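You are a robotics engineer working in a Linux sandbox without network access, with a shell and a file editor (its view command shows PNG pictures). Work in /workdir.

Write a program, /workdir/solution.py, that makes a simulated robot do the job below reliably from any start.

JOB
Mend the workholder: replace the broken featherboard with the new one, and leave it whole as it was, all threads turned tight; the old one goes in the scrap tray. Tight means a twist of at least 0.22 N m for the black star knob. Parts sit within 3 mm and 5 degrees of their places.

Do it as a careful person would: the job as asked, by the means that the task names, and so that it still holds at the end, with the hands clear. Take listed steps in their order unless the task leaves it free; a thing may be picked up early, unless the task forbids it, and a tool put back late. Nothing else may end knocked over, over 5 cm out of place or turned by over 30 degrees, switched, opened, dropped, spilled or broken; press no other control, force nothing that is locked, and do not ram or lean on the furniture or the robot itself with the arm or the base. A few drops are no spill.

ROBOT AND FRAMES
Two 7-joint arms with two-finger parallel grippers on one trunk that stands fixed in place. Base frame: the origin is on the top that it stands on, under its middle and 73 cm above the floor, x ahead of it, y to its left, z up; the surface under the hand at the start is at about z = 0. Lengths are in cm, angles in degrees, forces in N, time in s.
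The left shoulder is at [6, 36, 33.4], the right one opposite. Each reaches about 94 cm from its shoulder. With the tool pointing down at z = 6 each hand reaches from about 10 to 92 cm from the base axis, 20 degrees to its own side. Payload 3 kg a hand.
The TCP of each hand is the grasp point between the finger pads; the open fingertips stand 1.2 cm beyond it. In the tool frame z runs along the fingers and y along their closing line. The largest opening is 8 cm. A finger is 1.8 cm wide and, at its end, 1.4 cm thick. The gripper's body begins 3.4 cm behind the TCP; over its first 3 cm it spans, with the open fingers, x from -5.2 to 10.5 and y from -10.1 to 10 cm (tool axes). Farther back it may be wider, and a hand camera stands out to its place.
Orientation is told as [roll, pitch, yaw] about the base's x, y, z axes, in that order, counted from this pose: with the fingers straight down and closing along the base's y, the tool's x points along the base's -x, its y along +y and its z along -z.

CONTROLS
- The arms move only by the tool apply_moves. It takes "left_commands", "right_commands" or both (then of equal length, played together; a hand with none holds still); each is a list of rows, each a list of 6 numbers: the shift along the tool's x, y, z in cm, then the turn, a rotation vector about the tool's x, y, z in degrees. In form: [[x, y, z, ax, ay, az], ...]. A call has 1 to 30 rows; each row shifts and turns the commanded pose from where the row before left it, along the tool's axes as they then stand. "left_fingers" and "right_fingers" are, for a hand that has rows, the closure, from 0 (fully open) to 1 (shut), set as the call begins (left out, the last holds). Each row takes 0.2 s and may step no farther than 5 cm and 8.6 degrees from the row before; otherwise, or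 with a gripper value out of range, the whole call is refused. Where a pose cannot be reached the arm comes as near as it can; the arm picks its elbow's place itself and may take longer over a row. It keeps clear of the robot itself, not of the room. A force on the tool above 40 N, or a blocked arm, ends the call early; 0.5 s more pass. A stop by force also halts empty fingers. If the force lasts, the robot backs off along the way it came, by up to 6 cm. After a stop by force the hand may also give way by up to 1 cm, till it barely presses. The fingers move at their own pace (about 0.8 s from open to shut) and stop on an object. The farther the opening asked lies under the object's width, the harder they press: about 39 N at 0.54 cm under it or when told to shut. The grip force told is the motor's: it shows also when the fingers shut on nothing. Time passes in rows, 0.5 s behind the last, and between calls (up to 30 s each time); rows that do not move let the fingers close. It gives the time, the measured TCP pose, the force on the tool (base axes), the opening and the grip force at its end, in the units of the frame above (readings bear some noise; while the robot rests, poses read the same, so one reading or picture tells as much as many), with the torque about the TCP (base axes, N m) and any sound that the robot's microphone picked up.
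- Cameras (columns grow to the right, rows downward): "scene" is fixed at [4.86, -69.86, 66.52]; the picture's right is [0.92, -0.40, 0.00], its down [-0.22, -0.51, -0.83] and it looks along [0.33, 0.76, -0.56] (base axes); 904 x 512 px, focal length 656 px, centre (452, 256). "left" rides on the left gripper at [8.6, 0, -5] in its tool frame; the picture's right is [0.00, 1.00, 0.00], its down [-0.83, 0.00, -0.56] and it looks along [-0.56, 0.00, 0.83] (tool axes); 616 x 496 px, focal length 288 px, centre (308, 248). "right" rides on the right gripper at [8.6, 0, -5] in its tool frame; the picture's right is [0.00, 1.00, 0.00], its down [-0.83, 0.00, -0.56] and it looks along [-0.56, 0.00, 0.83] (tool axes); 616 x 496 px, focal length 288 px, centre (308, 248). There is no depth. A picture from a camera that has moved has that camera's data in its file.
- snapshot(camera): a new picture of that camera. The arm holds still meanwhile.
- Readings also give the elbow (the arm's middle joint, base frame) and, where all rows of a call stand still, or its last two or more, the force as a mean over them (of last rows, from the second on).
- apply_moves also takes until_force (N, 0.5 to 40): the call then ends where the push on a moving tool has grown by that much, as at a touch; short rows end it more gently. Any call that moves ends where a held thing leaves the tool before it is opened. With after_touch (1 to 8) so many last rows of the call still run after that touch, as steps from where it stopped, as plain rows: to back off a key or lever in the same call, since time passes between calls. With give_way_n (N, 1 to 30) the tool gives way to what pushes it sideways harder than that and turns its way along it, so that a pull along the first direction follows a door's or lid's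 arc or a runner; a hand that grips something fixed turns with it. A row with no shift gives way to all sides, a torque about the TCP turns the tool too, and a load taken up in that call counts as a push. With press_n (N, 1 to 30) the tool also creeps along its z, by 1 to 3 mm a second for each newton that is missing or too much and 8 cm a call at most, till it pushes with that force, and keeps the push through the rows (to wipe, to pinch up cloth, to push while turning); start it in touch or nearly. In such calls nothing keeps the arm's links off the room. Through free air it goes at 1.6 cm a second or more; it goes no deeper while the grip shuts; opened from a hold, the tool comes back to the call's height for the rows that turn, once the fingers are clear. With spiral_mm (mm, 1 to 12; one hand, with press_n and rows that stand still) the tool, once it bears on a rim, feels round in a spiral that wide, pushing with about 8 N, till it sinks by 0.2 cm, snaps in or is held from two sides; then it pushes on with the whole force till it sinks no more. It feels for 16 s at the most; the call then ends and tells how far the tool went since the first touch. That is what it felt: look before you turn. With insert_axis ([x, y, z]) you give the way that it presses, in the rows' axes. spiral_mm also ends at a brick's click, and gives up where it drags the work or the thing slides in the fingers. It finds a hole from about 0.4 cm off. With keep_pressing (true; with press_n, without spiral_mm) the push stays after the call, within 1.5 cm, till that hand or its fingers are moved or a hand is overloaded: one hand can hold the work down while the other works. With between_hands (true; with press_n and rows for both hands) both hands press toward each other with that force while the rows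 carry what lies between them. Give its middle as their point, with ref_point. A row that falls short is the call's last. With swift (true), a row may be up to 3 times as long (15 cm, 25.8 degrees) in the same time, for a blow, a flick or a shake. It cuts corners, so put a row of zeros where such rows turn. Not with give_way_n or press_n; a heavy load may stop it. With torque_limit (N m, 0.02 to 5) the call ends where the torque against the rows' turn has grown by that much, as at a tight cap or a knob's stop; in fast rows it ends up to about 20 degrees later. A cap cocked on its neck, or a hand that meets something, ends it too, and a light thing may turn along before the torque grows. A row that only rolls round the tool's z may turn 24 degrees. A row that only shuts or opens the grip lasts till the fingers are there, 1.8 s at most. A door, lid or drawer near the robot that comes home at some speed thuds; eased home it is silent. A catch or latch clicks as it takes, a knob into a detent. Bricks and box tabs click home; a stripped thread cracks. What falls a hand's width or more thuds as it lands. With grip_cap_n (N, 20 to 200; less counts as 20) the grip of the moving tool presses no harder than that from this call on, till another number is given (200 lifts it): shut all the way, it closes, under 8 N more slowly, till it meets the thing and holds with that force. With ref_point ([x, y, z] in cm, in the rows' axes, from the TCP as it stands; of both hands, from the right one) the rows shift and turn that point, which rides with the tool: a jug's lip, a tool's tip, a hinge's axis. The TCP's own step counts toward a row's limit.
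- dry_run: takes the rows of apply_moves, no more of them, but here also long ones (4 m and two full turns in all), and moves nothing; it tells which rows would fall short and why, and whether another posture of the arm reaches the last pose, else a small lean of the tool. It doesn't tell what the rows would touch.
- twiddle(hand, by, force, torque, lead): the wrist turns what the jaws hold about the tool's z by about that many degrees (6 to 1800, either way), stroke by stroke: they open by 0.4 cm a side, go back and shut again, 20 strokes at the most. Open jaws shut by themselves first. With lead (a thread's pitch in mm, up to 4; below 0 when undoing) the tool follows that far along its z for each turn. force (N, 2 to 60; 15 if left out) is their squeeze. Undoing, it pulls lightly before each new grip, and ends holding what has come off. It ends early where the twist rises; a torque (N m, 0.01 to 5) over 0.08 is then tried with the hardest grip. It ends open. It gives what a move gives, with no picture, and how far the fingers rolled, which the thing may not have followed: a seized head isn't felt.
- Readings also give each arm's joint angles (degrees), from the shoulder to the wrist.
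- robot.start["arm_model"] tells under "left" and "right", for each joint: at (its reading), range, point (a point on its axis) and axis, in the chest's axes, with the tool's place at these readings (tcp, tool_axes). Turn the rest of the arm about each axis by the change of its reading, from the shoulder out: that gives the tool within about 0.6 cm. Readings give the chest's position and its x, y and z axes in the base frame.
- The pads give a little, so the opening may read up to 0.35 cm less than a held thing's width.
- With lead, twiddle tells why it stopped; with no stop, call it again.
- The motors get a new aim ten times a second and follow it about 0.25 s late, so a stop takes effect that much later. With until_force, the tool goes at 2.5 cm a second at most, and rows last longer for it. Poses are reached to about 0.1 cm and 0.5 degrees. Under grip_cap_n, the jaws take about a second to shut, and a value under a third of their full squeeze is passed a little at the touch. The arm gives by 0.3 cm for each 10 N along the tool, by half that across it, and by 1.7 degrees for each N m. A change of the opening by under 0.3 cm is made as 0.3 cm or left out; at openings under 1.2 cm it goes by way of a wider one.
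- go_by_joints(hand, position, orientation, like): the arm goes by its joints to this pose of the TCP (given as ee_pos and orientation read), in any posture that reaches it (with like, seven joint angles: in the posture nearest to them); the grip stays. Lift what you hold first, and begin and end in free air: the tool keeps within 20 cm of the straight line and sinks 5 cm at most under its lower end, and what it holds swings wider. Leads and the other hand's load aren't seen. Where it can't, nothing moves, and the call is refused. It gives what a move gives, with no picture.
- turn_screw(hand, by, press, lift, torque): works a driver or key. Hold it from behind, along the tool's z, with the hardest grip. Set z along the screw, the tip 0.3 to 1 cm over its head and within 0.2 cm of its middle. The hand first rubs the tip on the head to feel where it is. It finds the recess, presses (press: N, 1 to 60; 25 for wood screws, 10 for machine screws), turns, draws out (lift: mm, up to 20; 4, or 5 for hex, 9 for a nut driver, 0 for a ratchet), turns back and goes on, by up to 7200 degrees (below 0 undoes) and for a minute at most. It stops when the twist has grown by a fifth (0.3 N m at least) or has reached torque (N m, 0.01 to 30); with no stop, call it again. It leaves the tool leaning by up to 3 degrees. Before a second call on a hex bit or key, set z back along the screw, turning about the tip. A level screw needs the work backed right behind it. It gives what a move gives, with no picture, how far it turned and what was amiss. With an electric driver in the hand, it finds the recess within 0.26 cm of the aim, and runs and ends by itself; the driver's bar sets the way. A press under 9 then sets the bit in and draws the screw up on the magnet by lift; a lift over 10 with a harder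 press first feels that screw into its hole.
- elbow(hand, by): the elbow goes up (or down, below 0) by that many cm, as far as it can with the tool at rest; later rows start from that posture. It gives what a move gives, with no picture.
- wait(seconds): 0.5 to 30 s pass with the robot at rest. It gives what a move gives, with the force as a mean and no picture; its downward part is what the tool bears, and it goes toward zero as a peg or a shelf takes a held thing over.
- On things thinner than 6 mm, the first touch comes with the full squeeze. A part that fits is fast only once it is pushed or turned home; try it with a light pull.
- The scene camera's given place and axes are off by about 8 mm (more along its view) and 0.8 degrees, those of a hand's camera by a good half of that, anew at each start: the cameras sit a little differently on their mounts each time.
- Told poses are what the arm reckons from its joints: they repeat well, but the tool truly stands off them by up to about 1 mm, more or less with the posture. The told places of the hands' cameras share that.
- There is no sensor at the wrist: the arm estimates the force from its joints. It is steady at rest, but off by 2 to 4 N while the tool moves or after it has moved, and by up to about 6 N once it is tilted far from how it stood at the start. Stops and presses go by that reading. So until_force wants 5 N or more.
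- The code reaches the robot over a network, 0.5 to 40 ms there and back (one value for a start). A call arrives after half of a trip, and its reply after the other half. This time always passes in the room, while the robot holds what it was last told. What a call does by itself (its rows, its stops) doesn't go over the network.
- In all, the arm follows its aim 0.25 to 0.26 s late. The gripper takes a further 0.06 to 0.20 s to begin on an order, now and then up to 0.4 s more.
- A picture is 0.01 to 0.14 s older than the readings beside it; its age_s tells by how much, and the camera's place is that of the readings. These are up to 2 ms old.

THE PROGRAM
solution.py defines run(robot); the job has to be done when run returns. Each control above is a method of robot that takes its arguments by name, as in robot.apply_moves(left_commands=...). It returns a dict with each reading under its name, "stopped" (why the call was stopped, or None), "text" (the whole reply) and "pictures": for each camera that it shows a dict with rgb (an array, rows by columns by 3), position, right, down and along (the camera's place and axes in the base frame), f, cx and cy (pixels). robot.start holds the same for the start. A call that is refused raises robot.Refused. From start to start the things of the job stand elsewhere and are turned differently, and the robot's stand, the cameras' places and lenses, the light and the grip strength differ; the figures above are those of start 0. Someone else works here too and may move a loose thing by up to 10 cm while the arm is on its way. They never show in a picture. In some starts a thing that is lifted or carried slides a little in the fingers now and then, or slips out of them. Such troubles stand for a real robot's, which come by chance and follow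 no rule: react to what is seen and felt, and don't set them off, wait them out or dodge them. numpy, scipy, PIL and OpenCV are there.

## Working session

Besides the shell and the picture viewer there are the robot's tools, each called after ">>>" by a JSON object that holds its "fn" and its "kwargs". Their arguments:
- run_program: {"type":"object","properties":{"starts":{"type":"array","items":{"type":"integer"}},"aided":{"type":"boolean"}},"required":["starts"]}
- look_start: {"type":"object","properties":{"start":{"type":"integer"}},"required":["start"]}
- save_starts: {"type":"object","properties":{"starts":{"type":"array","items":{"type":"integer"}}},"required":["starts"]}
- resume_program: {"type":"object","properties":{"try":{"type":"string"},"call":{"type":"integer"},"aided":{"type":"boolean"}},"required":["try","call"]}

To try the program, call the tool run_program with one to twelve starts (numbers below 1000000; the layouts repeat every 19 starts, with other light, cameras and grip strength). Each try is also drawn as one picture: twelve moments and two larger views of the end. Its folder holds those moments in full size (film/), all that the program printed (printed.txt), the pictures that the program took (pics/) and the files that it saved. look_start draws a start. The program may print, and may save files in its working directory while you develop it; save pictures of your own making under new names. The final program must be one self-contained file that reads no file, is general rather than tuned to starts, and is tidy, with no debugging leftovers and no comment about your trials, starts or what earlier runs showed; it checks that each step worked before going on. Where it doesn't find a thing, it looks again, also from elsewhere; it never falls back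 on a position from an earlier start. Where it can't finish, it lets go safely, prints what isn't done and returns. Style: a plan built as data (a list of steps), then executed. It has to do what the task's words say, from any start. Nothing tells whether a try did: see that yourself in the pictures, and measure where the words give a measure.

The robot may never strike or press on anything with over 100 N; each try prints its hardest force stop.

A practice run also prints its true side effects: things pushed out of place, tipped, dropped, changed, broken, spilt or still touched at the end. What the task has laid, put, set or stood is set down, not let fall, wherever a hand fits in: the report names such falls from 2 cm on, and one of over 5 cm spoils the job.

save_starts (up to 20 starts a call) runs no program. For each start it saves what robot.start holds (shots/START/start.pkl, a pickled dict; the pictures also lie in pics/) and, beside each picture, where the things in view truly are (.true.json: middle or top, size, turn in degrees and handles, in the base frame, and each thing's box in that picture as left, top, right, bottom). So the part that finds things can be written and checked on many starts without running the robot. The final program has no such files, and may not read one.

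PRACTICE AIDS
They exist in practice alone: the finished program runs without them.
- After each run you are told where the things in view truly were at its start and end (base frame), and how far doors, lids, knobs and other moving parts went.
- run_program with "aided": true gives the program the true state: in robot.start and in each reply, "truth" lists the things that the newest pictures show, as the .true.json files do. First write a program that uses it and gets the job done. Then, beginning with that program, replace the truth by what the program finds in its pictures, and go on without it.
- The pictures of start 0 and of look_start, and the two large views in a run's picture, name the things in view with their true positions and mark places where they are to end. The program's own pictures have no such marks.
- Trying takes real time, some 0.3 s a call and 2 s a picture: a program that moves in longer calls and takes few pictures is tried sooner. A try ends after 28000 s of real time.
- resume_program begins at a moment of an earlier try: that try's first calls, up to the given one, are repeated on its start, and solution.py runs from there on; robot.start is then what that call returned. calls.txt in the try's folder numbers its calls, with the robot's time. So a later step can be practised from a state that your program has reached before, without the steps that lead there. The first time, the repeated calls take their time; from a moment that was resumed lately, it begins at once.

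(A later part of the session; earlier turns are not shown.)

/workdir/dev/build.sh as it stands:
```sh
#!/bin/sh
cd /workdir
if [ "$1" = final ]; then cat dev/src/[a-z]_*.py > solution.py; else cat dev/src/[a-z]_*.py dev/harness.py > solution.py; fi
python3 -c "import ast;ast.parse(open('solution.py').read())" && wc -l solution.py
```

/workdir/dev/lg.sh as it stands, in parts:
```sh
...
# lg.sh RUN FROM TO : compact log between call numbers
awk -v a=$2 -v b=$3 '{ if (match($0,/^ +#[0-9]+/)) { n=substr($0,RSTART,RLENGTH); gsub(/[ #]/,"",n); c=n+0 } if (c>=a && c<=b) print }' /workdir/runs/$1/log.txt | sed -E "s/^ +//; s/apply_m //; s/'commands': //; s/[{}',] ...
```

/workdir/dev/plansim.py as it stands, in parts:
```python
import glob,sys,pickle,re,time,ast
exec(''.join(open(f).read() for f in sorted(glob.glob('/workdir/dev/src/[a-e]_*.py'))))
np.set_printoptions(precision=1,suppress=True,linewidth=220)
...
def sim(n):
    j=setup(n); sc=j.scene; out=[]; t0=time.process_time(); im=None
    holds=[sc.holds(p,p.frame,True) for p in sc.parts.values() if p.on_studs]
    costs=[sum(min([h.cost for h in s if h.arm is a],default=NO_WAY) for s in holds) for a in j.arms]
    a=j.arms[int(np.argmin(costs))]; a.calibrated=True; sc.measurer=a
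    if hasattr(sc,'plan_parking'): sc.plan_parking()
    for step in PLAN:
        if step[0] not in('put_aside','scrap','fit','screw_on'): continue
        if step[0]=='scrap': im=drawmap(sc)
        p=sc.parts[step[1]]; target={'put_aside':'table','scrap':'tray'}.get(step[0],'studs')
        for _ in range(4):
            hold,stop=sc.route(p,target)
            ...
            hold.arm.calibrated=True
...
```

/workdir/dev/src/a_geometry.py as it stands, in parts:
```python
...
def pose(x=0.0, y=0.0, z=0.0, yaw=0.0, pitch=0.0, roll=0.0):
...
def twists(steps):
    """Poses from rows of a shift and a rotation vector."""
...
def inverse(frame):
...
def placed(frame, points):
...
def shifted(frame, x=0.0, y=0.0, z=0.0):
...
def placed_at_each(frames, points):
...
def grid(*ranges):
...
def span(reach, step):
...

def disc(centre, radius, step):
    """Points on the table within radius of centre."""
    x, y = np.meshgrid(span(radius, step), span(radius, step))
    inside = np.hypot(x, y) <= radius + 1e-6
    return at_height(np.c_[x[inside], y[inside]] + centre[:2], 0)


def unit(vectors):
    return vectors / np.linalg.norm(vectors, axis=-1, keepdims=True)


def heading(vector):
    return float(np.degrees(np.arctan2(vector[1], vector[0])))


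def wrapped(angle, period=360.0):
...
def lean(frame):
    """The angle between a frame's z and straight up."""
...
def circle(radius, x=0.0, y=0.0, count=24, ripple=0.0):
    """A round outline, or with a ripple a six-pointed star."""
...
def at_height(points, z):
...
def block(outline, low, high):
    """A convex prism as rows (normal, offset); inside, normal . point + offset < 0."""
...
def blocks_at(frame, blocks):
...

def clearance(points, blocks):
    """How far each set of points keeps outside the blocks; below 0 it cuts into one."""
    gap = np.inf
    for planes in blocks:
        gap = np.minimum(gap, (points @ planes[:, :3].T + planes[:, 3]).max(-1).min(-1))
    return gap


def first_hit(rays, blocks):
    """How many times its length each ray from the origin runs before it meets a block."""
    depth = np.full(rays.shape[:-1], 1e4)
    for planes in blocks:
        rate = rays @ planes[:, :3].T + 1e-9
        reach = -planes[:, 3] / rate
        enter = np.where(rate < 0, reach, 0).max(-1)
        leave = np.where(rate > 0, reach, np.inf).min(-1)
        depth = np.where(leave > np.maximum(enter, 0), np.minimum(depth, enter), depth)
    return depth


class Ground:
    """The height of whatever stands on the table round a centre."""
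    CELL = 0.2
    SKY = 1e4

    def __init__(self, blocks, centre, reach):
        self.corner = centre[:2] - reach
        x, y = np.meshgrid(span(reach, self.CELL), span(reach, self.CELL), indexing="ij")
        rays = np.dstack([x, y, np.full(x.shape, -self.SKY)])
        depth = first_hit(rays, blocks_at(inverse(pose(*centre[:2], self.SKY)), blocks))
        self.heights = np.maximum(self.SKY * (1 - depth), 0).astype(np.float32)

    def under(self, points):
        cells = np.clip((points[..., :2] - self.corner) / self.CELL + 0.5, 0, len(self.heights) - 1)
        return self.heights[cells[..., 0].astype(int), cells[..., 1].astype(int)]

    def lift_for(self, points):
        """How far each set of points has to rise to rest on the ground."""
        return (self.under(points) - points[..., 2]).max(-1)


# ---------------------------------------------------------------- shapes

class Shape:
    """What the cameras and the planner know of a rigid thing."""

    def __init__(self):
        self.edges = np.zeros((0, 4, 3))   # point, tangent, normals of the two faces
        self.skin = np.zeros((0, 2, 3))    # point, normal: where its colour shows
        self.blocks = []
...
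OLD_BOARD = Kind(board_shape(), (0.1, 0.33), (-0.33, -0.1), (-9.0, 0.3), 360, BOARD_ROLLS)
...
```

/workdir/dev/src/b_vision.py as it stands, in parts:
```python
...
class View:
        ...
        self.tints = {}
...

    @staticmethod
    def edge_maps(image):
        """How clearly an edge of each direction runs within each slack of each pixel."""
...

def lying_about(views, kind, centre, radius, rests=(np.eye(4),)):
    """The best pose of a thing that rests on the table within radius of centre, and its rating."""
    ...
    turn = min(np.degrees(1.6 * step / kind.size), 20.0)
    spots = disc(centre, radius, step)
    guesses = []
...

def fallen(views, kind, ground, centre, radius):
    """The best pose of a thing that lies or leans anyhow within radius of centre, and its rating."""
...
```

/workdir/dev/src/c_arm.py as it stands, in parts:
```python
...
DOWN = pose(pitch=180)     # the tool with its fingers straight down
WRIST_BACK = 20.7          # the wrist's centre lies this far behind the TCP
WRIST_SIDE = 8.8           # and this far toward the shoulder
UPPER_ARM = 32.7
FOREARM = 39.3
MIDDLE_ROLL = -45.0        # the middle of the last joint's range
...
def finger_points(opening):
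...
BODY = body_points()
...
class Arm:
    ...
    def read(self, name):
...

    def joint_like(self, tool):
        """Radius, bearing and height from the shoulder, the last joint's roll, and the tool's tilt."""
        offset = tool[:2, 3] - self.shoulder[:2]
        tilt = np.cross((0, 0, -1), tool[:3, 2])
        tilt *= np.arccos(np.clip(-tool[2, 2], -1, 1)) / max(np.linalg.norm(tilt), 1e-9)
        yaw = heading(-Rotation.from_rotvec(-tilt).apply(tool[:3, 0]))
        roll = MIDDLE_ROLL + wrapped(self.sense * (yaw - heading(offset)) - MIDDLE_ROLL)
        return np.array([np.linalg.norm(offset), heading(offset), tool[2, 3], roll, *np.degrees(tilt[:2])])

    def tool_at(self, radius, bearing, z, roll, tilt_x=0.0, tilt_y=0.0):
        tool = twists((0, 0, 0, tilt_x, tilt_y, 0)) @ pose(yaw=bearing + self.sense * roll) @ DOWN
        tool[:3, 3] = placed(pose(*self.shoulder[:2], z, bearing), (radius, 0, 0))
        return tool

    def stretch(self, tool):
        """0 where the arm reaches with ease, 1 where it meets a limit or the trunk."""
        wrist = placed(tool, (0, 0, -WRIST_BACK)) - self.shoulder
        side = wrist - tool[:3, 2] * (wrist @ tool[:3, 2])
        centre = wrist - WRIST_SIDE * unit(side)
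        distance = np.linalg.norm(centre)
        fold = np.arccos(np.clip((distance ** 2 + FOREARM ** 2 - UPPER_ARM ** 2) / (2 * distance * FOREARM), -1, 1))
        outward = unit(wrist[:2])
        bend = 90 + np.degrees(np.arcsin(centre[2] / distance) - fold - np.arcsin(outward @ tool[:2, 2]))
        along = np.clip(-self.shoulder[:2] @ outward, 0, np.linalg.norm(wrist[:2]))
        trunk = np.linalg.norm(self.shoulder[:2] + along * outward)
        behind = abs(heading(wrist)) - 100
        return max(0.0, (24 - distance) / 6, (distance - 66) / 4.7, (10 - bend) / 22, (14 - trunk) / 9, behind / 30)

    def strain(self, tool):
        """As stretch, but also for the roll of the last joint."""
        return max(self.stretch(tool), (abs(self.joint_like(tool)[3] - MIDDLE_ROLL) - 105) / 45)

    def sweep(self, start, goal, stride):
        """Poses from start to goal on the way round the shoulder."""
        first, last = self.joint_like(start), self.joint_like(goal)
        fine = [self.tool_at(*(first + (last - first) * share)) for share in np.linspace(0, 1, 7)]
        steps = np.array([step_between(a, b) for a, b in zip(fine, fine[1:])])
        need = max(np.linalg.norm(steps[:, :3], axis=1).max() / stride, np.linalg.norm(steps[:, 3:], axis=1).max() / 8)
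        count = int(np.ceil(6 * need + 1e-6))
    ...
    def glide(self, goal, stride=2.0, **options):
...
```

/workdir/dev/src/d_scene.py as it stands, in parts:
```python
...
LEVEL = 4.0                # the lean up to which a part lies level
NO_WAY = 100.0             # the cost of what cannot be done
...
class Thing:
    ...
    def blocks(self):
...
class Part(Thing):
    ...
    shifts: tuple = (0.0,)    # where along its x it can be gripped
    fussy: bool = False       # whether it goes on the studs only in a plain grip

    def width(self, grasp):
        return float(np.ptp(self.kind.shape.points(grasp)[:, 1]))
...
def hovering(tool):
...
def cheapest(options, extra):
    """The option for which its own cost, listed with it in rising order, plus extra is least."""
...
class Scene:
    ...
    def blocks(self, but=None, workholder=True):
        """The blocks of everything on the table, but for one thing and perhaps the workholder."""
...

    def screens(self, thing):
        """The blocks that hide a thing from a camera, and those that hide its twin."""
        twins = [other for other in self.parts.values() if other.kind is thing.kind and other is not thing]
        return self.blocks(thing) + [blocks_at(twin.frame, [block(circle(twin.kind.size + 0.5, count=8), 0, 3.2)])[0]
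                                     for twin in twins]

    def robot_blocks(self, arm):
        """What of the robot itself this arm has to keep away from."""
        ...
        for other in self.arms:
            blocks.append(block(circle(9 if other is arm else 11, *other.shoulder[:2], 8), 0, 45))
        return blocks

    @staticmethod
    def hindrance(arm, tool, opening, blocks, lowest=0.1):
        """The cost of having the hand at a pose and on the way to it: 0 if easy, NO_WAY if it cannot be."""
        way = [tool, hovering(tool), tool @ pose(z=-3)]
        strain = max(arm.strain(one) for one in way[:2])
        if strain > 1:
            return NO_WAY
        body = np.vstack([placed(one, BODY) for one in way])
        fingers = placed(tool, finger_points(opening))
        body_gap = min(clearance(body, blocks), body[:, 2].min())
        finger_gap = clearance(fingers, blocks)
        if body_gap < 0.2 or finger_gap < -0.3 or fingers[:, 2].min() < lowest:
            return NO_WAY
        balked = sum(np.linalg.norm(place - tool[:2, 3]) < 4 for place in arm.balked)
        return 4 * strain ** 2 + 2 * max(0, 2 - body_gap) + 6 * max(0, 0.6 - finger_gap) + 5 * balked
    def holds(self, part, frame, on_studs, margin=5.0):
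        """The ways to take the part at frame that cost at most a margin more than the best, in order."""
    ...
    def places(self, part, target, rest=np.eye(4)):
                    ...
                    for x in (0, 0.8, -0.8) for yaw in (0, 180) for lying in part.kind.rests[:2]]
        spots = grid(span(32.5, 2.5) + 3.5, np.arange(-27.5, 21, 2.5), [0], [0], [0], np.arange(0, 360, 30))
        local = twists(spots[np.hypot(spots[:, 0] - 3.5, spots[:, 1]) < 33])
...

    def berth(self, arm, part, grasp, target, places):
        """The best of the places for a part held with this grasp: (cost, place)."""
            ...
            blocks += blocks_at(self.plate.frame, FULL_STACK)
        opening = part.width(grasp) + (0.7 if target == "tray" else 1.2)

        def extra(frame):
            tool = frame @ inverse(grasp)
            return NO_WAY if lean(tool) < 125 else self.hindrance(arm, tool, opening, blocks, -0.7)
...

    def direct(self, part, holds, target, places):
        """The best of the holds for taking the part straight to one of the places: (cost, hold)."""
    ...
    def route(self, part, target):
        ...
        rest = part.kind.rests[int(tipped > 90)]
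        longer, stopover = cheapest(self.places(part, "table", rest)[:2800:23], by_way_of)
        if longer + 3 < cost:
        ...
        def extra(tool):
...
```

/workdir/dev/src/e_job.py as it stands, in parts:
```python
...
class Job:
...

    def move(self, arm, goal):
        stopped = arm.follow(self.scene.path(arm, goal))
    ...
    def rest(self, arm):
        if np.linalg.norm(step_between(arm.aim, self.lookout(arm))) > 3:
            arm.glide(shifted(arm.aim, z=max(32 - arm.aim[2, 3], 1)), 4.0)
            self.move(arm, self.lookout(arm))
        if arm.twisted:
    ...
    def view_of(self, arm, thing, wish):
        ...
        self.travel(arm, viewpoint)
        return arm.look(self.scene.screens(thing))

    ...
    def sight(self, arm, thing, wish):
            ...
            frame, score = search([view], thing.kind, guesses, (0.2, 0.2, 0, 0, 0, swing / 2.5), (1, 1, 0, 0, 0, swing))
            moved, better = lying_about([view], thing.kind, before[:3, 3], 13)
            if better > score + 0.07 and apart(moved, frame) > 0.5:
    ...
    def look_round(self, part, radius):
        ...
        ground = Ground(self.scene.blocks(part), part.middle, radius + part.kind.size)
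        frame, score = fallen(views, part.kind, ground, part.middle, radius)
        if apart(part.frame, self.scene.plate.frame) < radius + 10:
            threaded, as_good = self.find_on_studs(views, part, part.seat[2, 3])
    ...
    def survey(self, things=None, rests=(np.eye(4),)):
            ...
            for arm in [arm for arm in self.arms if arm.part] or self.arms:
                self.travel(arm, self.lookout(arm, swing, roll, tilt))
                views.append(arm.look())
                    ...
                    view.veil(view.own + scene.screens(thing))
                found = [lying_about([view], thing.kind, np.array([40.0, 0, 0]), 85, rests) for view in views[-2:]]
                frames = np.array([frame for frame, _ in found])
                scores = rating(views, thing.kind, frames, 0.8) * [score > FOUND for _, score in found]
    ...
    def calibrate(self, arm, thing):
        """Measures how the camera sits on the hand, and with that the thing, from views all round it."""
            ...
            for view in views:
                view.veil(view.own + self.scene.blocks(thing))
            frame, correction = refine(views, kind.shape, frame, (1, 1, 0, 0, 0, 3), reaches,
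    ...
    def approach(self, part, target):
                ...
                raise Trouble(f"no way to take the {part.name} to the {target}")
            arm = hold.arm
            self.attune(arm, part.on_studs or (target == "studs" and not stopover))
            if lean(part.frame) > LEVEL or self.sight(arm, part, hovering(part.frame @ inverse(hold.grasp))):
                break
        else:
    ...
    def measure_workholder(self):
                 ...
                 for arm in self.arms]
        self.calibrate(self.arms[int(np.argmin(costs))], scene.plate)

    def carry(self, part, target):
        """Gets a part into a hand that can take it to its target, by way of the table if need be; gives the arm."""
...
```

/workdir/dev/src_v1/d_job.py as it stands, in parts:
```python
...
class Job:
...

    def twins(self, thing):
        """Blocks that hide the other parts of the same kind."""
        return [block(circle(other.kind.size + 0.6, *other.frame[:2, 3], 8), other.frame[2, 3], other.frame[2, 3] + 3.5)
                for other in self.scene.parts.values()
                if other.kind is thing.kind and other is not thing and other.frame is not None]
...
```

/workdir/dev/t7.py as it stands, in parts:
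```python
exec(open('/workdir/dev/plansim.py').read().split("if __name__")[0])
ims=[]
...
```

View /workdir/m.png

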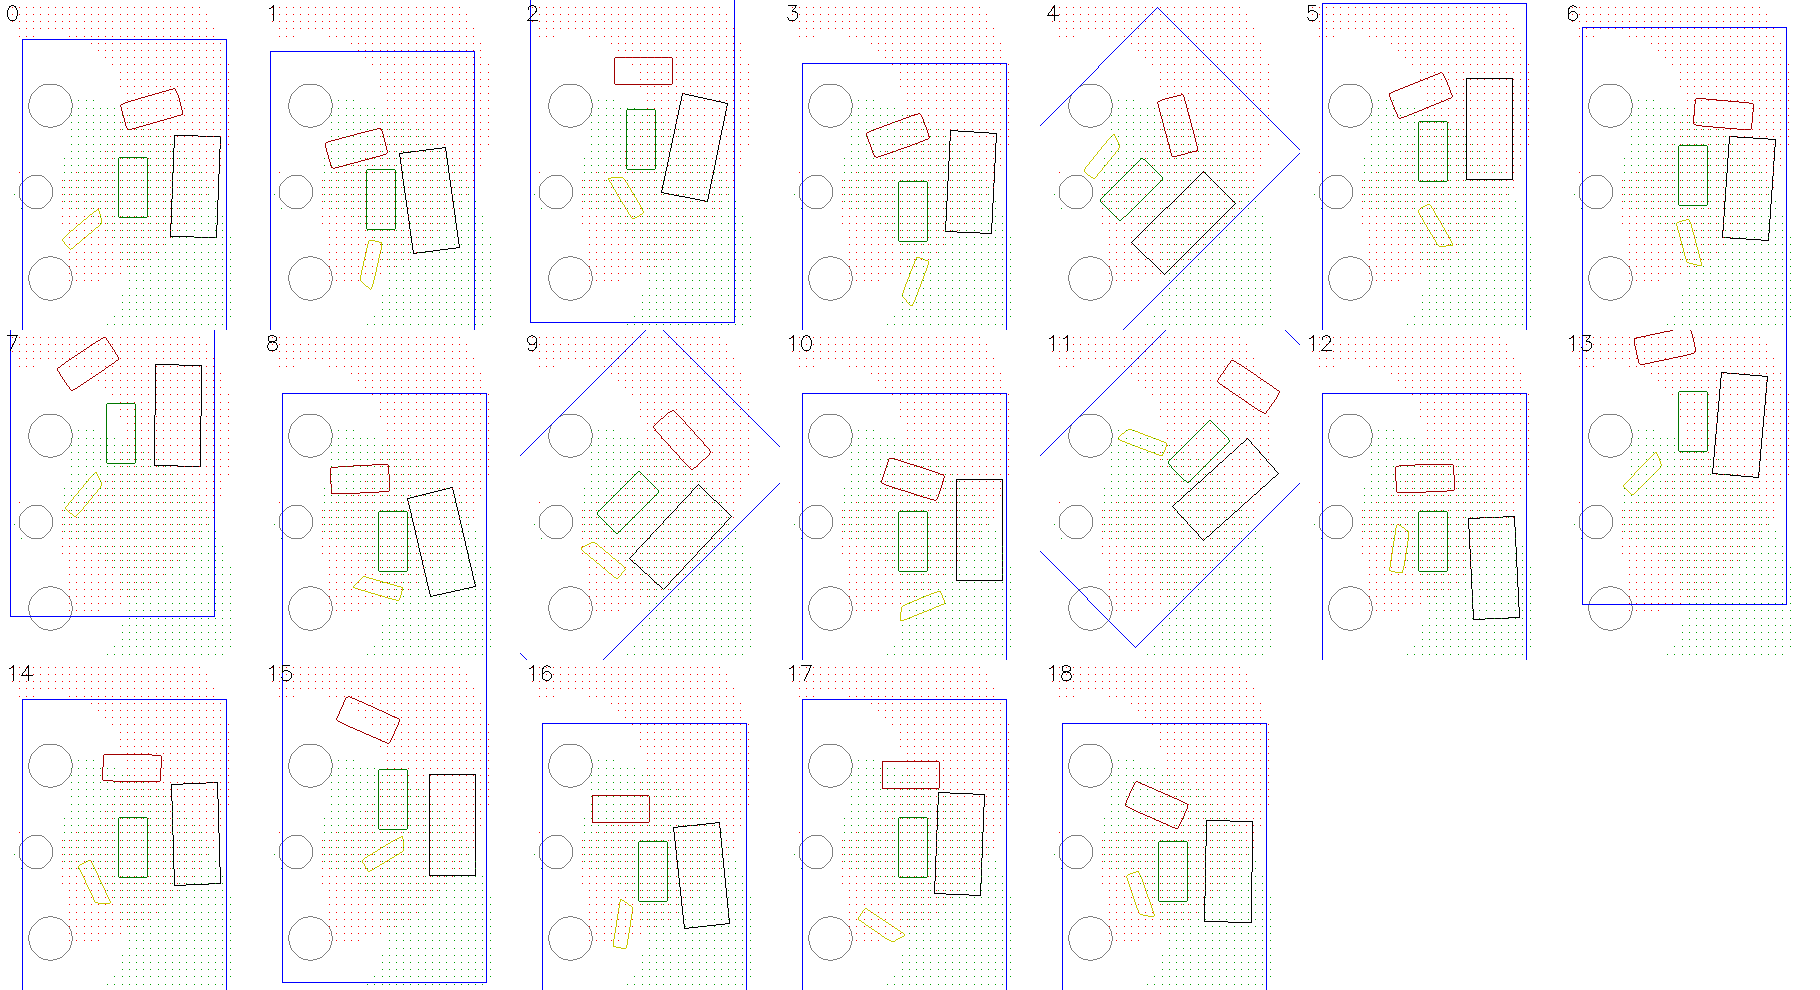

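```bash
cd /workdir; cp -r dev/src dev/src_v2; python3 - <<'E'
def sub(f,a,b,n=1):
    s=open('dev/src/'+f).read(); assert s.count(a)>=1,(f,a); assert n==0 or s.count(a)==n,(f,a,s.count(a)); open('dev/src/'+f,'w').write(s.replace(a,b))
A,B,C,D,E='a_geometry.py','b_vision.py','c_arm.py','d_scene.py','e_job.py'
sub(A,'''    return float(np.degrees(np.arctan2(vector[1], vector[0])))''','''    return np.degrees(np.arctan2(vector[..., 1], vector[..., 0]))''')
sub(A,'''def unit(vectors):
    return vectors / np.linalg.norm(vectors, axis=-1, keepdims=True)
''','''def length(vectors):
    return np.linalg.norm(vectors, axis=-1)


def unit(vectors):
    return vectors / length(vectors)[..., None]
''')
sub(A,'''def disc(centre, radius, step):
    """Points on the table within radius of centre."""
    x, y = np.meshgrid(span(radius, step), span(radius, step))
    inside = np.hypot(x, y) <= radius + 1e-6
    return at_height(np.c_[x[inside], y[inside]] + centre[:2], 0)
''','''def disc(centre, radius, step, but=()):
    """Points on the table within radius of centre, but not next to certain others."""
    x, y = np.meshgrid(span(radius, step), span(radius, step))
    points = np.c_[x.ravel(), y.ravel()] + centre[:2]
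    inside = length(points - centre[:2]) <= radius + 1e-6
    for other in but:
        inside &= length(points - other[:2]) > 2.2
    return at_height(points[inside], 0)
''')
s=open('dev/src/'+A).read()
a=s.index('class Ground:'); b=s.index('# ---------------------------------------------------------------- shapes')
s=s[:a]+'''class Ground:
    """The height of whatever stands on the table round a centre."""
    SKY = 1e4

    def __init__(self, blocks, centre, reach, cell=0.2):
        self.corner, self.cell = centre[:2] - reach, cell
        x, y = np.meshgrid(span(reach, cell), span(reach, cell), indexing="ij")
        rays = np.dstack([x, y, np.full(x.shape, -self.SKY)])
        depth = first_hit(rays, blocks_at(inverse(pose(*centre[:2], self.SKY)), blocks))
        self.heights = np.maximum(self.SKY * (1 - depth), 0).astype(np.float32)

    def cells(self, points):
        cells = np.clip((points[..., :2] - self.corner) / self.cell + 0.5, 0, len(self.heights) - 1).astype(int)
        return cells[..., 0], cells[..., 1]

    def under(self, points):
        return self.heights[self.cells(points)]

    def lift_for(self, points):
        """How far each set of points has to rise to rest on the ground."""
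        return (self.under(points) - points[..., 2]).max(-1)

    def room_round(self, points):
        """How much bare table lies round each set of points."""
        room = cv2.distanceTransform((self.heights < 0.1).astype(np.uint8), cv2.DIST_L2, 5)
        return self.cell * room[self.cells(points)].min(-1)


'''+s[b:]
open('dev/src/'+A,'w').write(s)

sub(B,'def lying_about(views, kind, centre, radius, rests=(np.eye(4),)):','def lying_about(views, kind, centre, radius, but=(), rests=(np.eye(4),)):')
sub(B,'def fallen(views, kind, ground, centre, radius):','def fallen(views, kind, ground, centre, radius, but=()):')
sub(B,'spots = disc(centre, radius, step)','spots = disc(centre, radius, step, but)',2)

s=open('dev/src/'+C).read()
a=s.index('    def joint_like'); b=s.index('    def sweep')
s=s[:a]+'''    def joint_like(self, tool):
        """Radius, bearing and height from the shoulder, the last joint's roll, and the tool's tilt."""
        offset = tool[..., :2, 3] - self.shoulder[:2]
        tilt = unit(np.cross((0, 0, -1), tool[..., :3, 2]) + 1e-12) * (180 - lean(tool))[..., None]
        yaw = heading(Rotation.from_rotvec(-tilt, degrees=True).apply(-tool[..., :3, 0]))
        roll = MIDDLE_ROLL + wrapped(self.sense * (yaw - heading(offset)) - MIDDLE_ROLL)
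        return np.array([length(offset), heading(offset), tool[..., 2, 3], roll, tilt[..., 0], tilt[..., 1]])

    def tool_at(self, radius, bearing, z, roll, tilt_x=0.0, tilt_y=0.0):
        tool = twists((0, 0, 0, tilt_x, tilt_y, 0)) @ pose(yaw=bearing + self.sense * roll) @ DOWN
        tool[:3, 3] = placed(pose(*self.shoulder[:2], z, bearing), (radius, 0, 0))
        return tool

    def lookout(self, swing=0.0, roll=0.0, tilt=22.0):
        """A pose high over the table in front of the arm's base; as it is, also the place to rest."""
        bearing = self.home_bearing - self.sense * swing
        return self.tool_at(36, bearing, 56, roll, *placed(pose(yaw=bearing), (0, tilt, 0))[:2])

    def stretch(self, tool):
        """0 where the arm reaches with ease, 1 where it meets a limit or the trunk."""
        ahead = tool[..., :3, 2]
        wrist = tool[..., :3, 3] - WRIST_BACK * ahead - self.shoulder
        centre = wrist - WRIST_SIDE * unit(wrist - ahead * (wrist * ahead).sum(-1)[..., None])
        distance, outward = length(centre), unit(wrist[..., :2])
        fold = np.arccos(np.clip((distance ** 2 + FOREARM ** 2 - UPPER_ARM ** 2) / (2 * distance * FOREARM), -1, 1))
        pitch = np.arcsin((outward * ahead[..., :2]).sum(-1))
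        bend = 90 + np.degrees(np.arcsin(centre[..., 2] / distance) - fold - pitch)
        along = np.clip(-outward @ self.shoulder[:2], 0, length(wrist[..., :2]))
        trunk = length(self.shoulder[:2] + along[..., None] * outward)
        limits = ((24 - distance) / 6, (distance - 66) / 4.7, (10 - bend) / 22, (14 - trunk) / 9,
                  (np.abs(heading(wrist)) - 100) / 30)
        return np.maximum(np.max(limits, axis=0), 0)

    def strain(self, tool):
        """As stretch, but also for the roll of the last joint."""
        return np.maximum(self.stretch(tool), (np.abs(self.joint_like(tool)[3] - MIDDLE_ROLL) - 105) / 45)

'''+s[b:]
open('dev/src/'+C,'w').write(s)

sub(D,'''    def screens(self, thing):
        """The blocks that hide a thing from a camera, and those that hide its twin."""
        twins = [other for other in self.parts.values() if other.kind is thing.kind and other is not thing]
        return self.blocks(thing) + [blocks_at(twin.frame, [block(circle(twin.kind.size + 0.5, count=8), 0, 3.2)])[0]
                                     for twin in twins]
''','''    def twins(self, thing):
        """Where the things are that look just like this one."""
        return [other.middle for other in self.parts.values() if other.kind is thing.kind and other is not thing]
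''')
sub(D,'''            blocks.append(block(circle(9 if other is arm else 11, *other.shoulder[:2], 8), 0, 45))
''','''            blocks.append(block(circle(9 if other is arm else 11, *other.shoulder[:2], 8), 0, 45))
            if arm and other is not arm:
                blocks.append(block(circle(14, *other.lookout()[:2, 3], 8), 52, 100))
''')
s=open('dev/src/'+D).read()
a=s.index('        spots = grid(span(32.5'); b=s.index('    def berth')
s=s[:a]+'''        yaws = np.arange(0, 360, 30) if lean(rest) > LEVEL or part.kind.size > 5 else np.arange(0, 360, 60)
        spots = grid(span(42, 2) + 3, np.arange(-32, 25, 2), [0], [0], [0], yaws)
        spots = spots[length(spots[:, :2] - (3, 0)) < 43]
        frames = self.plate.frame @ twists(spots) @ rest
        points = placed_at_each(frames, part.kind.shape.edges[::7, 0])
        kept = [planes for other in self.parts.values() if other.on_studs and other is not part
                and other.berth is not None for planes in blocks_at(other.berth, other.kind.shape.blocks)]
        ground = Ground(self.blocks(part) + self.robot_blocks(None) + self.clutter + kept, self.plate.middle, 60, 0.6)
        room = ground.room_round(points)
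        costs = (0.06 * length(spots[:, :2]) + 0.3 * np.abs(np.sin(np.radians(spots[:, 5])))
                 + 0.1 * np.maximum(spots[:, 1], 0) + 0.6 * np.maximum(5.5 - room, 0))
        usable = (room > 3) & (points[..., 0].min(1) > 8)
        return [(costs[i], frames[i]) for i in np.argsort(costs) if usable[i]]

'''+s[b:]
a=s.index('        def extra(frame):\n            tool = frame @ inverse(grasp)'); b=s.index('    def direct')
s=s[:a]+'''        tools = np.array([frame for _, frame in places]).reshape(-1, 4, 4) @ inverse(grasp)
        usable = np.flatnonzero((arm.strain(tools) < 1) & (lean(tools) > 125)) if places else []
        return cheapest((places[i] for i in usable),
                        lambda frame: self.hindrance(arm, frame @ inverse(grasp), opening, blocks, -0.7))

    def reserve(self, parts):
        """Keeps a place on the table for each part, so that the small ones leave room for the large."""
        for part in sorted(parts, key=lambda part: -part.kind.size):
            places = self.places(part, "table")
            hold = self.direct(part, self.holds(part, part.frame, True), "table", places)[1]
            part.berth = hold and self.berth(hold.arm, part, hold.grasp, "table", places)[1]

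'''+s[b:]
s=s.replace('''        opening = part.width(grasp) + (0.7 if target == "tray" else 1.2)

        tools''','''        opening = part.width(grasp) + (0.7 if target == "tray" else 1.2)
        tools''')
s=s.replace('''    fussy: bool = False       # whether it goes on the studs only in a plain grip
''','''    fussy: bool = False       # whether it goes on the studs only in a plain grip
    berth: np.ndarray = None  # the place on the table that is kept free for it
''')
s=s.replace('self.places(part, "table", rest)[:2800:23]','self.places(part, "table", rest)[:4500:23]')
open('dev/src/'+D,'w').write(s)

s=open('dev/src/'+E).read()
a=s.index('    @staticmethod\n    def lookout'); b=s.index('    def move(')
s=s[:a]+s[b:]
s=s.replace('self.lookout(arm, swing','arm.lookout(swing').replace('self.lookout(arm)','arm.lookout()')
s=s.replace('''            arm.glide(shifted(arm.aim, z=max(32 - arm.aim[2, 3], 1)), 4.0)
''','''            if arm.aim[2, 3] < 30:
                self.move(arm, arm.tool_at(45, arm.home_bearing, 34, 0))
''')
s=s.replace('self.scene.screens(thing)','self.scene.blocks(thing)').replace('scene.screens(thing)','scene.blocks(thing)')
s=s.replace('before[:3, 3], 13)','before[:3, 3], 13, self.scene.twins(thing))')
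s=s.replace('part.middle, radius)\n','part.middle, radius, self.scene.twins(part))\n')
s=s.replace('''                found = [lying_about([view], thing.kind, np.array([40.0, 0, 0]), 85, rests) for view in views[-2:]]
''','''                found = [lying_about([view], thing.kind, np.array([40.0, 0, 0]), 85, scene.twins(thing), rests)
                         for view in views[-2:]]
''')
s=s.replace('''        self.calibrate(self.arms[int(np.argmin(costs))], scene.plate)
''','''        self.calibrate(self.arms[int(np.argmin(costs))], scene.plate)
        scene.reserve([part for part in scene.parts.values() if part.on_studs and part.kind is not OLD_BOARD])
''')
s=s.replace('''            arm = hold.arm
            self.attune''','''            arm = hold.arm
            if arm.twisted:
                self.rest(arm)
            self.attune''')
open('dev/src/'+E,'w').write(s)
s=open('dev/plansim.py').read()
s=s.replace("if hasattr(sc,'plan_parking'): sc.plan_parking()","sc.reserve([p for p in sc.parts.values() if p.on_studs and p.kind is not OLD_BOARD])")
open('dev/plansim.py','w').write(s)
E
export OMP_NUM_THREADS=1 OPENBLAS_NUM_THREADS=1; time python3 dev/plansim.py 0 1 2 4
```

```text
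0 rk:L0+2 fk:L0+2 rw:L0+1 fw:L0+2 of:L0+1 s:L0+2 bf:L0+2 nf:L1+0> nf:L0+0 s:L0+0 of:L0+0 fw:L0+0 rw:L0+0 fk:L0+0 rk:L0+0 cpu 46
1 rk:L0+2 fk:L0+3 rw:L0+2 fw:L0+3 of:L0+1 s:L0+3 bf:L0+5 nf:L0+0 s:L0+0 of:L0+0 fw:L0+0 rw:L0+0 fk:L0+0 rk:L0+0 cpu 84
2 rk:R0+3 fk:R0+3 rw:R0+2 fw:R0+3 of:R1+2 s:R0+2 bf:L3+3 nf:L2+0 s:L0+0 of:R1+0 fw:R0+0 rw:R0+0 fk:R0+0 rk:R0+0 cpu 82
4 rk:L0+3 fk:L0+4 rw:L0+4 fw:R2+2 of:L0+3 s:R0+2 bf:R0+2 nf:R3+2> nf:R5+0 s:R0+0 of:L0+0 fw:R0+0 rw:L1+0 fk:L2+0 rk:L0+0 cpu 61
real	4m34.838s
user	4m31.384s
sys	0m2.733s
```

```bash
cd /workdir; export OMP_NUM_THREADS=1 OPENBLAS_NUM_THREADS=1; python3 -m cProfile -s cumtime dev/plansim.py 1 2>&1 | head -40 | cut -c1-130
```

```text
1 rk:L0+2 fk:L0+3 rw:L0+2 fw:L0+3 of:L0+1 s:L0+3 bf:L0+5 nf:L0+0 s:L0+0 of:L0+0 fw:L0+0 rw:L0+0 fk:L0+0 rk:L0+0 cpu 70
         16358912 function calls (16231773 primitive calls) in 70.302 seconds

   Ordered by: cumulative time

   ncalls  tottime  percall  cumtime  percall filename:lineno(function)
    382/1    0.041    0.000   70.304   70.304 {built-in method builtins.exec}
        1    0.000    0.000   70.304   70.304 plansim.py:1(<module>)
        1    0.004    0.004   69.680   69.680 plansim.py:24(sim)
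    21544    0.504    0.000   61.657    0.003 <string>:1004(hindrance)
      170    0.039    0.000   58.375    0.343 <string>:1066(berth)
   190/40    0.118    0.001   58.308    1.458 <string>:942(cheapest)
    18574    0.199    0.000   57.377    0.003 <string>:1075(<lambda>)
       20    0.000    0.000   55.796    2.790 <string>:1084(direct)
      150    0.001    0.000   55.795    0.372 <string>:1087(<lambda>)
    36288   13.808    0.000   39.529    0.001 <string>:143(clearance)
       14    0.002    0.000   33.457    2.390 <string>:1089(route)
        1    0.002    0.002   32.739   32.739 <string>:1077(reserve)
  2108416   27.692    0.000   27.692    0.000 {method 'reduce' of 'numpy.ufunc' objects}
   820363    0.615    0.000   24.187    0.000 {method 'max' of 'numpy.ndarray' objects}
   820363    0.303    0.000   23.572    0.000 _methods.py:41(_amax)
    43258    0.303    0.000   16.279    0.000 <string>:753(strain)
    52045    0.080    0.000   16.190    0.000 {built-in method builtins.max}
    64632    0.062    0.000   16.110    0.000 <string>:1008(<genexpr>)
    43260    1.957    0.000    8.339    0.000 <string>:720(joint_like)
    43258    2.449    0.000    7.637    0.000 <string>:738(stretch)
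       27    0.046    0.002    6.792    0.252 <string>:1020(holds)
       34    0.073    0.002    4.495    0.132 <string>:1044(places)
   842105    0.526    0.000    3.953    0.000 {method 'min' of 'numpy.ndarray' objects}
    43260    1.251    0.000    3.921    0.000 numeric.py:1556(cross)
       18    0.004    0.000    3.698    0.205 <string>:167(__init__)
       18    1.383    0.077    3.680    0.204 <string>:151(first_hit)
   309153    0.471    0.000    3.623    0.000 <string>:79(length)
   842105    0.287    0.000    3.427    0.000 _methods.py:45(_amin)
   315465    1.871    0.000    3.139    0.000 _linalg.py:2623(norm)
    44334    2.009    0.000    2.853    0.000 <string>:18(pose)
   129780    0.640    0.000    2.331    0.000 numeric.py:1482(moveaxis)
    21544    0.070    0.000    2.221    0.000 <string>:934(hovering)
    21548    0.119    0.000    2.139    0.000 <string>:48(shifted)
   136083    0.402    0.000    2.108    0.000 <string>:83(unit)
```

```bash
cd /workdir; cat > dev/ed.py <<'E'
def sub(f,a,b,n=1):
    s=open('/workdir/dev/src/'+f).read(); assert s.count(a)>=1,(f,a); assert n==0 or s.count(a)==n,(f,a,s.count(a)); open('/workdir/dev/src/'+f,'w').write(s.replace(a,b))
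def cut(f,a,b,new):
    s=open('/workdir/dev/src/'+f).read(); assert s.count(a)==1,(f,a,s.count(a)); i=s.index(a); j=s.index(b,i+1) if b else len(s); open('/workdir/dev/src/'+f,'w').write(s[:i]+new+s[j:])
A,B,C,D,E='a_geometry.py','b_vision.py','c_arm.py','d_scene.py','e_job.py'
E
python3 - <<'X'
exec(open('/workdir/dev/ed.py').read())
cut(A,'def clearance(','class Ground','''def clearance(points, blocks):
    """How far the points keep outside the blocks; below 0 one of them cuts into one."""
    columns = np.vstack([points.T, np.ones(len(points))])
    return min((planes @ columns).max(0).min() for planes in blocks)


def first_hit(rays, blocks):
    """How many times its length each ray from the origin runs before it meets a block."""
    columns = rays.reshape(-1, 3).T
    depth = np.full(columns.shape[1], 1e4)
    for planes in blocks:
        rate = planes[:, :3] @ columns + 1e-9
        reach = -planes[:, 3:] / rate
        enter = np.where(rate < 0, reach, 0).max(0)
        leave = np.where(rate > 0, reach, np.inf).min(0)
        depth = np.where(leave > np.maximum(enter, 0), np.minimum(depth, enter), depth)
    return depth.reshape(rays.shape[:-1])


''')
sub(D,'''        way = [tool, hovering(tool), tool @ pose(z=-3)]
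        strain = max(arm.strain(one) for one in way[:2])
        if strain > 1:
            return NO_WAY
        body = np.vstack([placed(one, BODY) for one in way])
        fingers = placed(tool, finger_points(opening))
        body_gap = min(clearance(body, blocks), body[:, 2].min())
        finger_gap = clearance(fingers, blocks)
        if body_gap < 0.2 or finger_gap < -0.3 or fingers[:, 2].min() < lowest:
            return NO_WAY
''','''        way = np.array([tool, hovering(tool), tool @ pose(z=-3)])
        strain = arm.strain(way[:2]).max()
        fingers = placed(tool, finger_points(opening))
        if strain > 1 or fingers[:, 2].min() < lowest:
            return NO_WAY
        body = placed_at_each(way, BODY).reshape(-1, 3)
        body_gap, finger_gap = min(clearance(body, blocks), body[:, 2].min()), clearance(fingers, blocks)
        if body_gap < 0.2 or finger_gap < -0.3:
            return NO_WAY
''')
cut(D,'        tools = np.array([frame for _, frame in places])','    def reserve','''        if not places:
            return NO_WAY, None
        costs, frames = (np.array(column) for column in zip(*places))
        tools = frames @ inverse(grasp)
        strain = arm.strain(tools)
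        usable = np.flatnonzero((strain < 1) & (lean(tools) > 125))
        least = costs + 4 * strain ** 2
        cost, best = cheapest(((least[i], i) for i in usable[np.argsort(least[usable])]),
                              lambda i: costs[i] - least[i] + self.hindrance(arm, tools[i], opening, blocks, -0.7))
        return (cost, frames[best]) if cost < NO_WAY / 2 else (NO_WAY, None)

''')
X
grep -n "clearance(" dev/src/*.py | cut -c1-150; export OMP_NUM_THREADS=1 OPENBLAS_NUM_THREADS=1; (python3 dev/plansim.py 0 1 2 3 4 5 6 7 8 9 > /tmp/a.txt; cp m.png m0.png) & (sleep 5; python3 dev/plansim.py 10 11 12 13 14 15 16 17 18 > /tmp/b.txt; cp m.png m1.png); wait; cat /tmp/a.txt /tmp/b.txt
```

```text
dev/src/a_geometry.py:143:def clearance(points, blocks):
dev/src/d_scene.py:165:        body_gap, finger_gap = min(clearance(body, blocks), body[:, 2].min()), clearance(fingers, blocks)
dev/src/d_scene.py:184:            if clearance(placed(tools[i], BODY), part.kind.shape.blocks) < 0.3:
dev/src/d_scene.py:313:        wanted = min(min(clearance(placed(tool, points), blocks) for tool in (arm.aim, goal)) - 0.1, 1.5)
dev/src/d_scene.py:318:            gap = min(clearance(placed(tool, points), blocks) for tool in middle)
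0 rk:L0+2 fk:L0+2 rw:L0+1 fw:L0+2 of:L0+1 s:L0+2 bf:L0+2 nf:L1+0> nf:L0+0 s:L0+0 of:L0+0 fw:L0+0 rw:L0+0 fk:L0+0 rk:L0+0 cpu 8
1 rk:L0+2 fk:L0+3 rw:L0+2 fw:L0+3 of:L0+1 s:L0+3 bf:L0+5 nf:L0+0 s:L0+0 of:L0+0 fw:L0+0 rw:L0+0 fk:L0+0 rk:L0+0 cpu 12
2 rk:R0+3 fk:R0+3 rw:R0+2 fw:R0+3 of:R1+2 s:R0+2 bf:L3+3 nf:L2+0 s:L0+0 of:R1+0 fw:R0+0 rw:R0+0 fk:R0+0 rk:R0+0 cpu 21
3 rk:L0+1 fk:L0+2 rw:L0+2 fw:L0+2 of:L0+1 s:L0+2 bf:L0+2 nf:R3+0 s:L0+0 of:L0+0 fw:L0+0 rw:L0+0 fk:L0+0 rk:L0+0 cpu 10
4 rk:L0+3 fk:L0+4 rw:L0+4 fw:R2+2 of:L0+3 s:R0+2 bf:R0+2 nf:R3+2> nf:R5+0 s:R0+0 of:L0+0 fw:R0+0 rw:L1+0 fk:L2+0 rk:L0+0 cpu 19
5 rk:L0+2 fk:L0+2 rw:L0+2 fw:L0+2 of:L0+2 s:L0+2 bf:L0+3 nf:L0+0 s:L0+0 of:L0+0 fw:L0+0 rw:L0+0 fk:L0+0 rk:L0+0 cpu 8
6 rk:L0+2 fk:L0+2 rw:L0+2 fw:L0+2 of:L0+2 s:L0+2 bf:L0+2 nf:L0+0 s:L0+0 of:L0+0 fw:L0+0 rw:L1+0 fk:L0+0 rk:L0+0 cpu 11
7 rk:L0+2 fk:L1+2 rw:L0+3 fw:L1+3 of:L1+2 s:L1+2 bf:L1+3 nf:L2+1 s:L0+1 of:L0+1 fw:L0+1 rw:L0+0 fk:L0+1 rk:L0+0 cpu 9
8 rk:L0+2 fk:L0+2 rw:L0+2 fw:L0+2 of:L0+1 s:L0+2 bf:L0+3 nf:L0+0 s:L0+0 of:L0+0 fw:L0+0 rw:L0+0 fk:L0+0 rk:L0+0 cpu 9
9 rk:R2+1 fk:R0+1 rw:L0+2 fw:L0+3 of:L0+2 s:L0+2 bf:L0+2 nf:L0+0 s:L0+0 of:L0+0 fw:L0+0 rw:L0+0 fk:R1+0 rk:R0+0 cpu 27
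10 rk:L0+1 fk:L0+2 rw:L0+2 fw:L0+2 of:L0+1 s:L0+2 bf:L0+2 nf:R3+0 s:R0+0 of:L0+0 fw:L0+0 rw:L0+0 fk:L0+0 rk:L0+0 cpu 10
11 rk:L0+1 fk:L0+2 rw:L0+1 fw:L0+2 of:L0+1 s:L0+2 bf:L0+2 nf:R2+0> nf:L0+0 s:L0+0 of:L0+0 fw:L0+0 rw:L0+0 fk:L0+0 rk:L0+0 cpu 10
12 rk:L0+1 fk:L0+2 rw:L0+2 fw:L0+2 of:L0+2 s:L0+2 bf:L0+2 nf:L1+0> nf:L0+0 s:L0+0 of:L0+0 fw:L0+0 rw:L0+0 fk:L0+0 rk:L0+0 cpu 13
13 rk:L0+2 fk:L0+2 rw:L0+2 fw:L0+2 of:L0+2 s:L0+2 bf:L0+2 nf:R5+0> nf:L0+0 s:L0+0 of:L0+0 fw:L0+0 rw:L0+0 fk:L0+0 rk:L0+0 cpu 11
14 rk:L0+1 fk:L0+2 rw:L0+2 fw:L0+2 of:L0+2 s:L0+1 bf:L0+3 nf:L0+0 s:L0+0 of:L0+0 fw:L0+0 rw:L0+0 fk:L0+0 rk:L0+0 cpu 7
15 rk:L0+2 fk:L0+2 rw:L0+2 fw:L0+3 of:L0+2 s:L0+2 bf:L0+3 nf:L1+0 s:L0+0 of:L0+0 fw:L0+0 rw:L0+0 fk:L0+0 rk:L0+0 cpu 9
16 rk:L0+2 fk:L0+2 rw:L0+2 fw:L0+2 of:L0+2 s:L0+2 bf:L0+3 nf:L3+0> nf:L0+0 s:L0+0 of:L0+0 fw:L0+0 rw:L0+0 fk:L0+0 rk:L0+0 cpu 9
17 rk:L0+1 fk:L0+2 rw:L0+2 fw:L0+2 of:L0+1 s:L0+2 bf:L0+3 nf:L2+0> nf:L0+0 s:L0+0 of:L0+0 fw:L0+0 rw:L0+0 fk:L0+0 rk:L0+0 cpu 12
18 rk:L0+2 fk:L0+2 rw:L0+2 fw:L0+2 of:L0+2 s:L0+2 bf:L0+3 nf:L0+0 s:L0+0 of:L0+0 fw:L0+0 rw:L0+0 fk:L0+0 rk:L0+0 cpu 8
```

```bash
cd /workdir; dev/build.sh; cat > dev/ov.sh <<'E'
#!/bin/bash
# ov.sh RUNNUMBER : troubles of every start
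for d in /workdir/runs/$1_start*; do echo "--- ${d##*/} $(grep -E '^ +#' $d/log.txt | tail -1 | grep -oE '#[0-9]+')"; awk '/^ +#[0-9]+/ {c=$1} /^==/ {s=$3" "$4" "$5} /!!|Traceback|Error/ {sub(/!! TROUBLE in /,""); print "  " c, "[" s "]", $0}' $d/log.txt | sed 's/featherboard/fb/g' | cut -c1-170 | head -${N:-8}; done
E
chmod +x dev/ov.sh
```

```text
1827 solution.py
```

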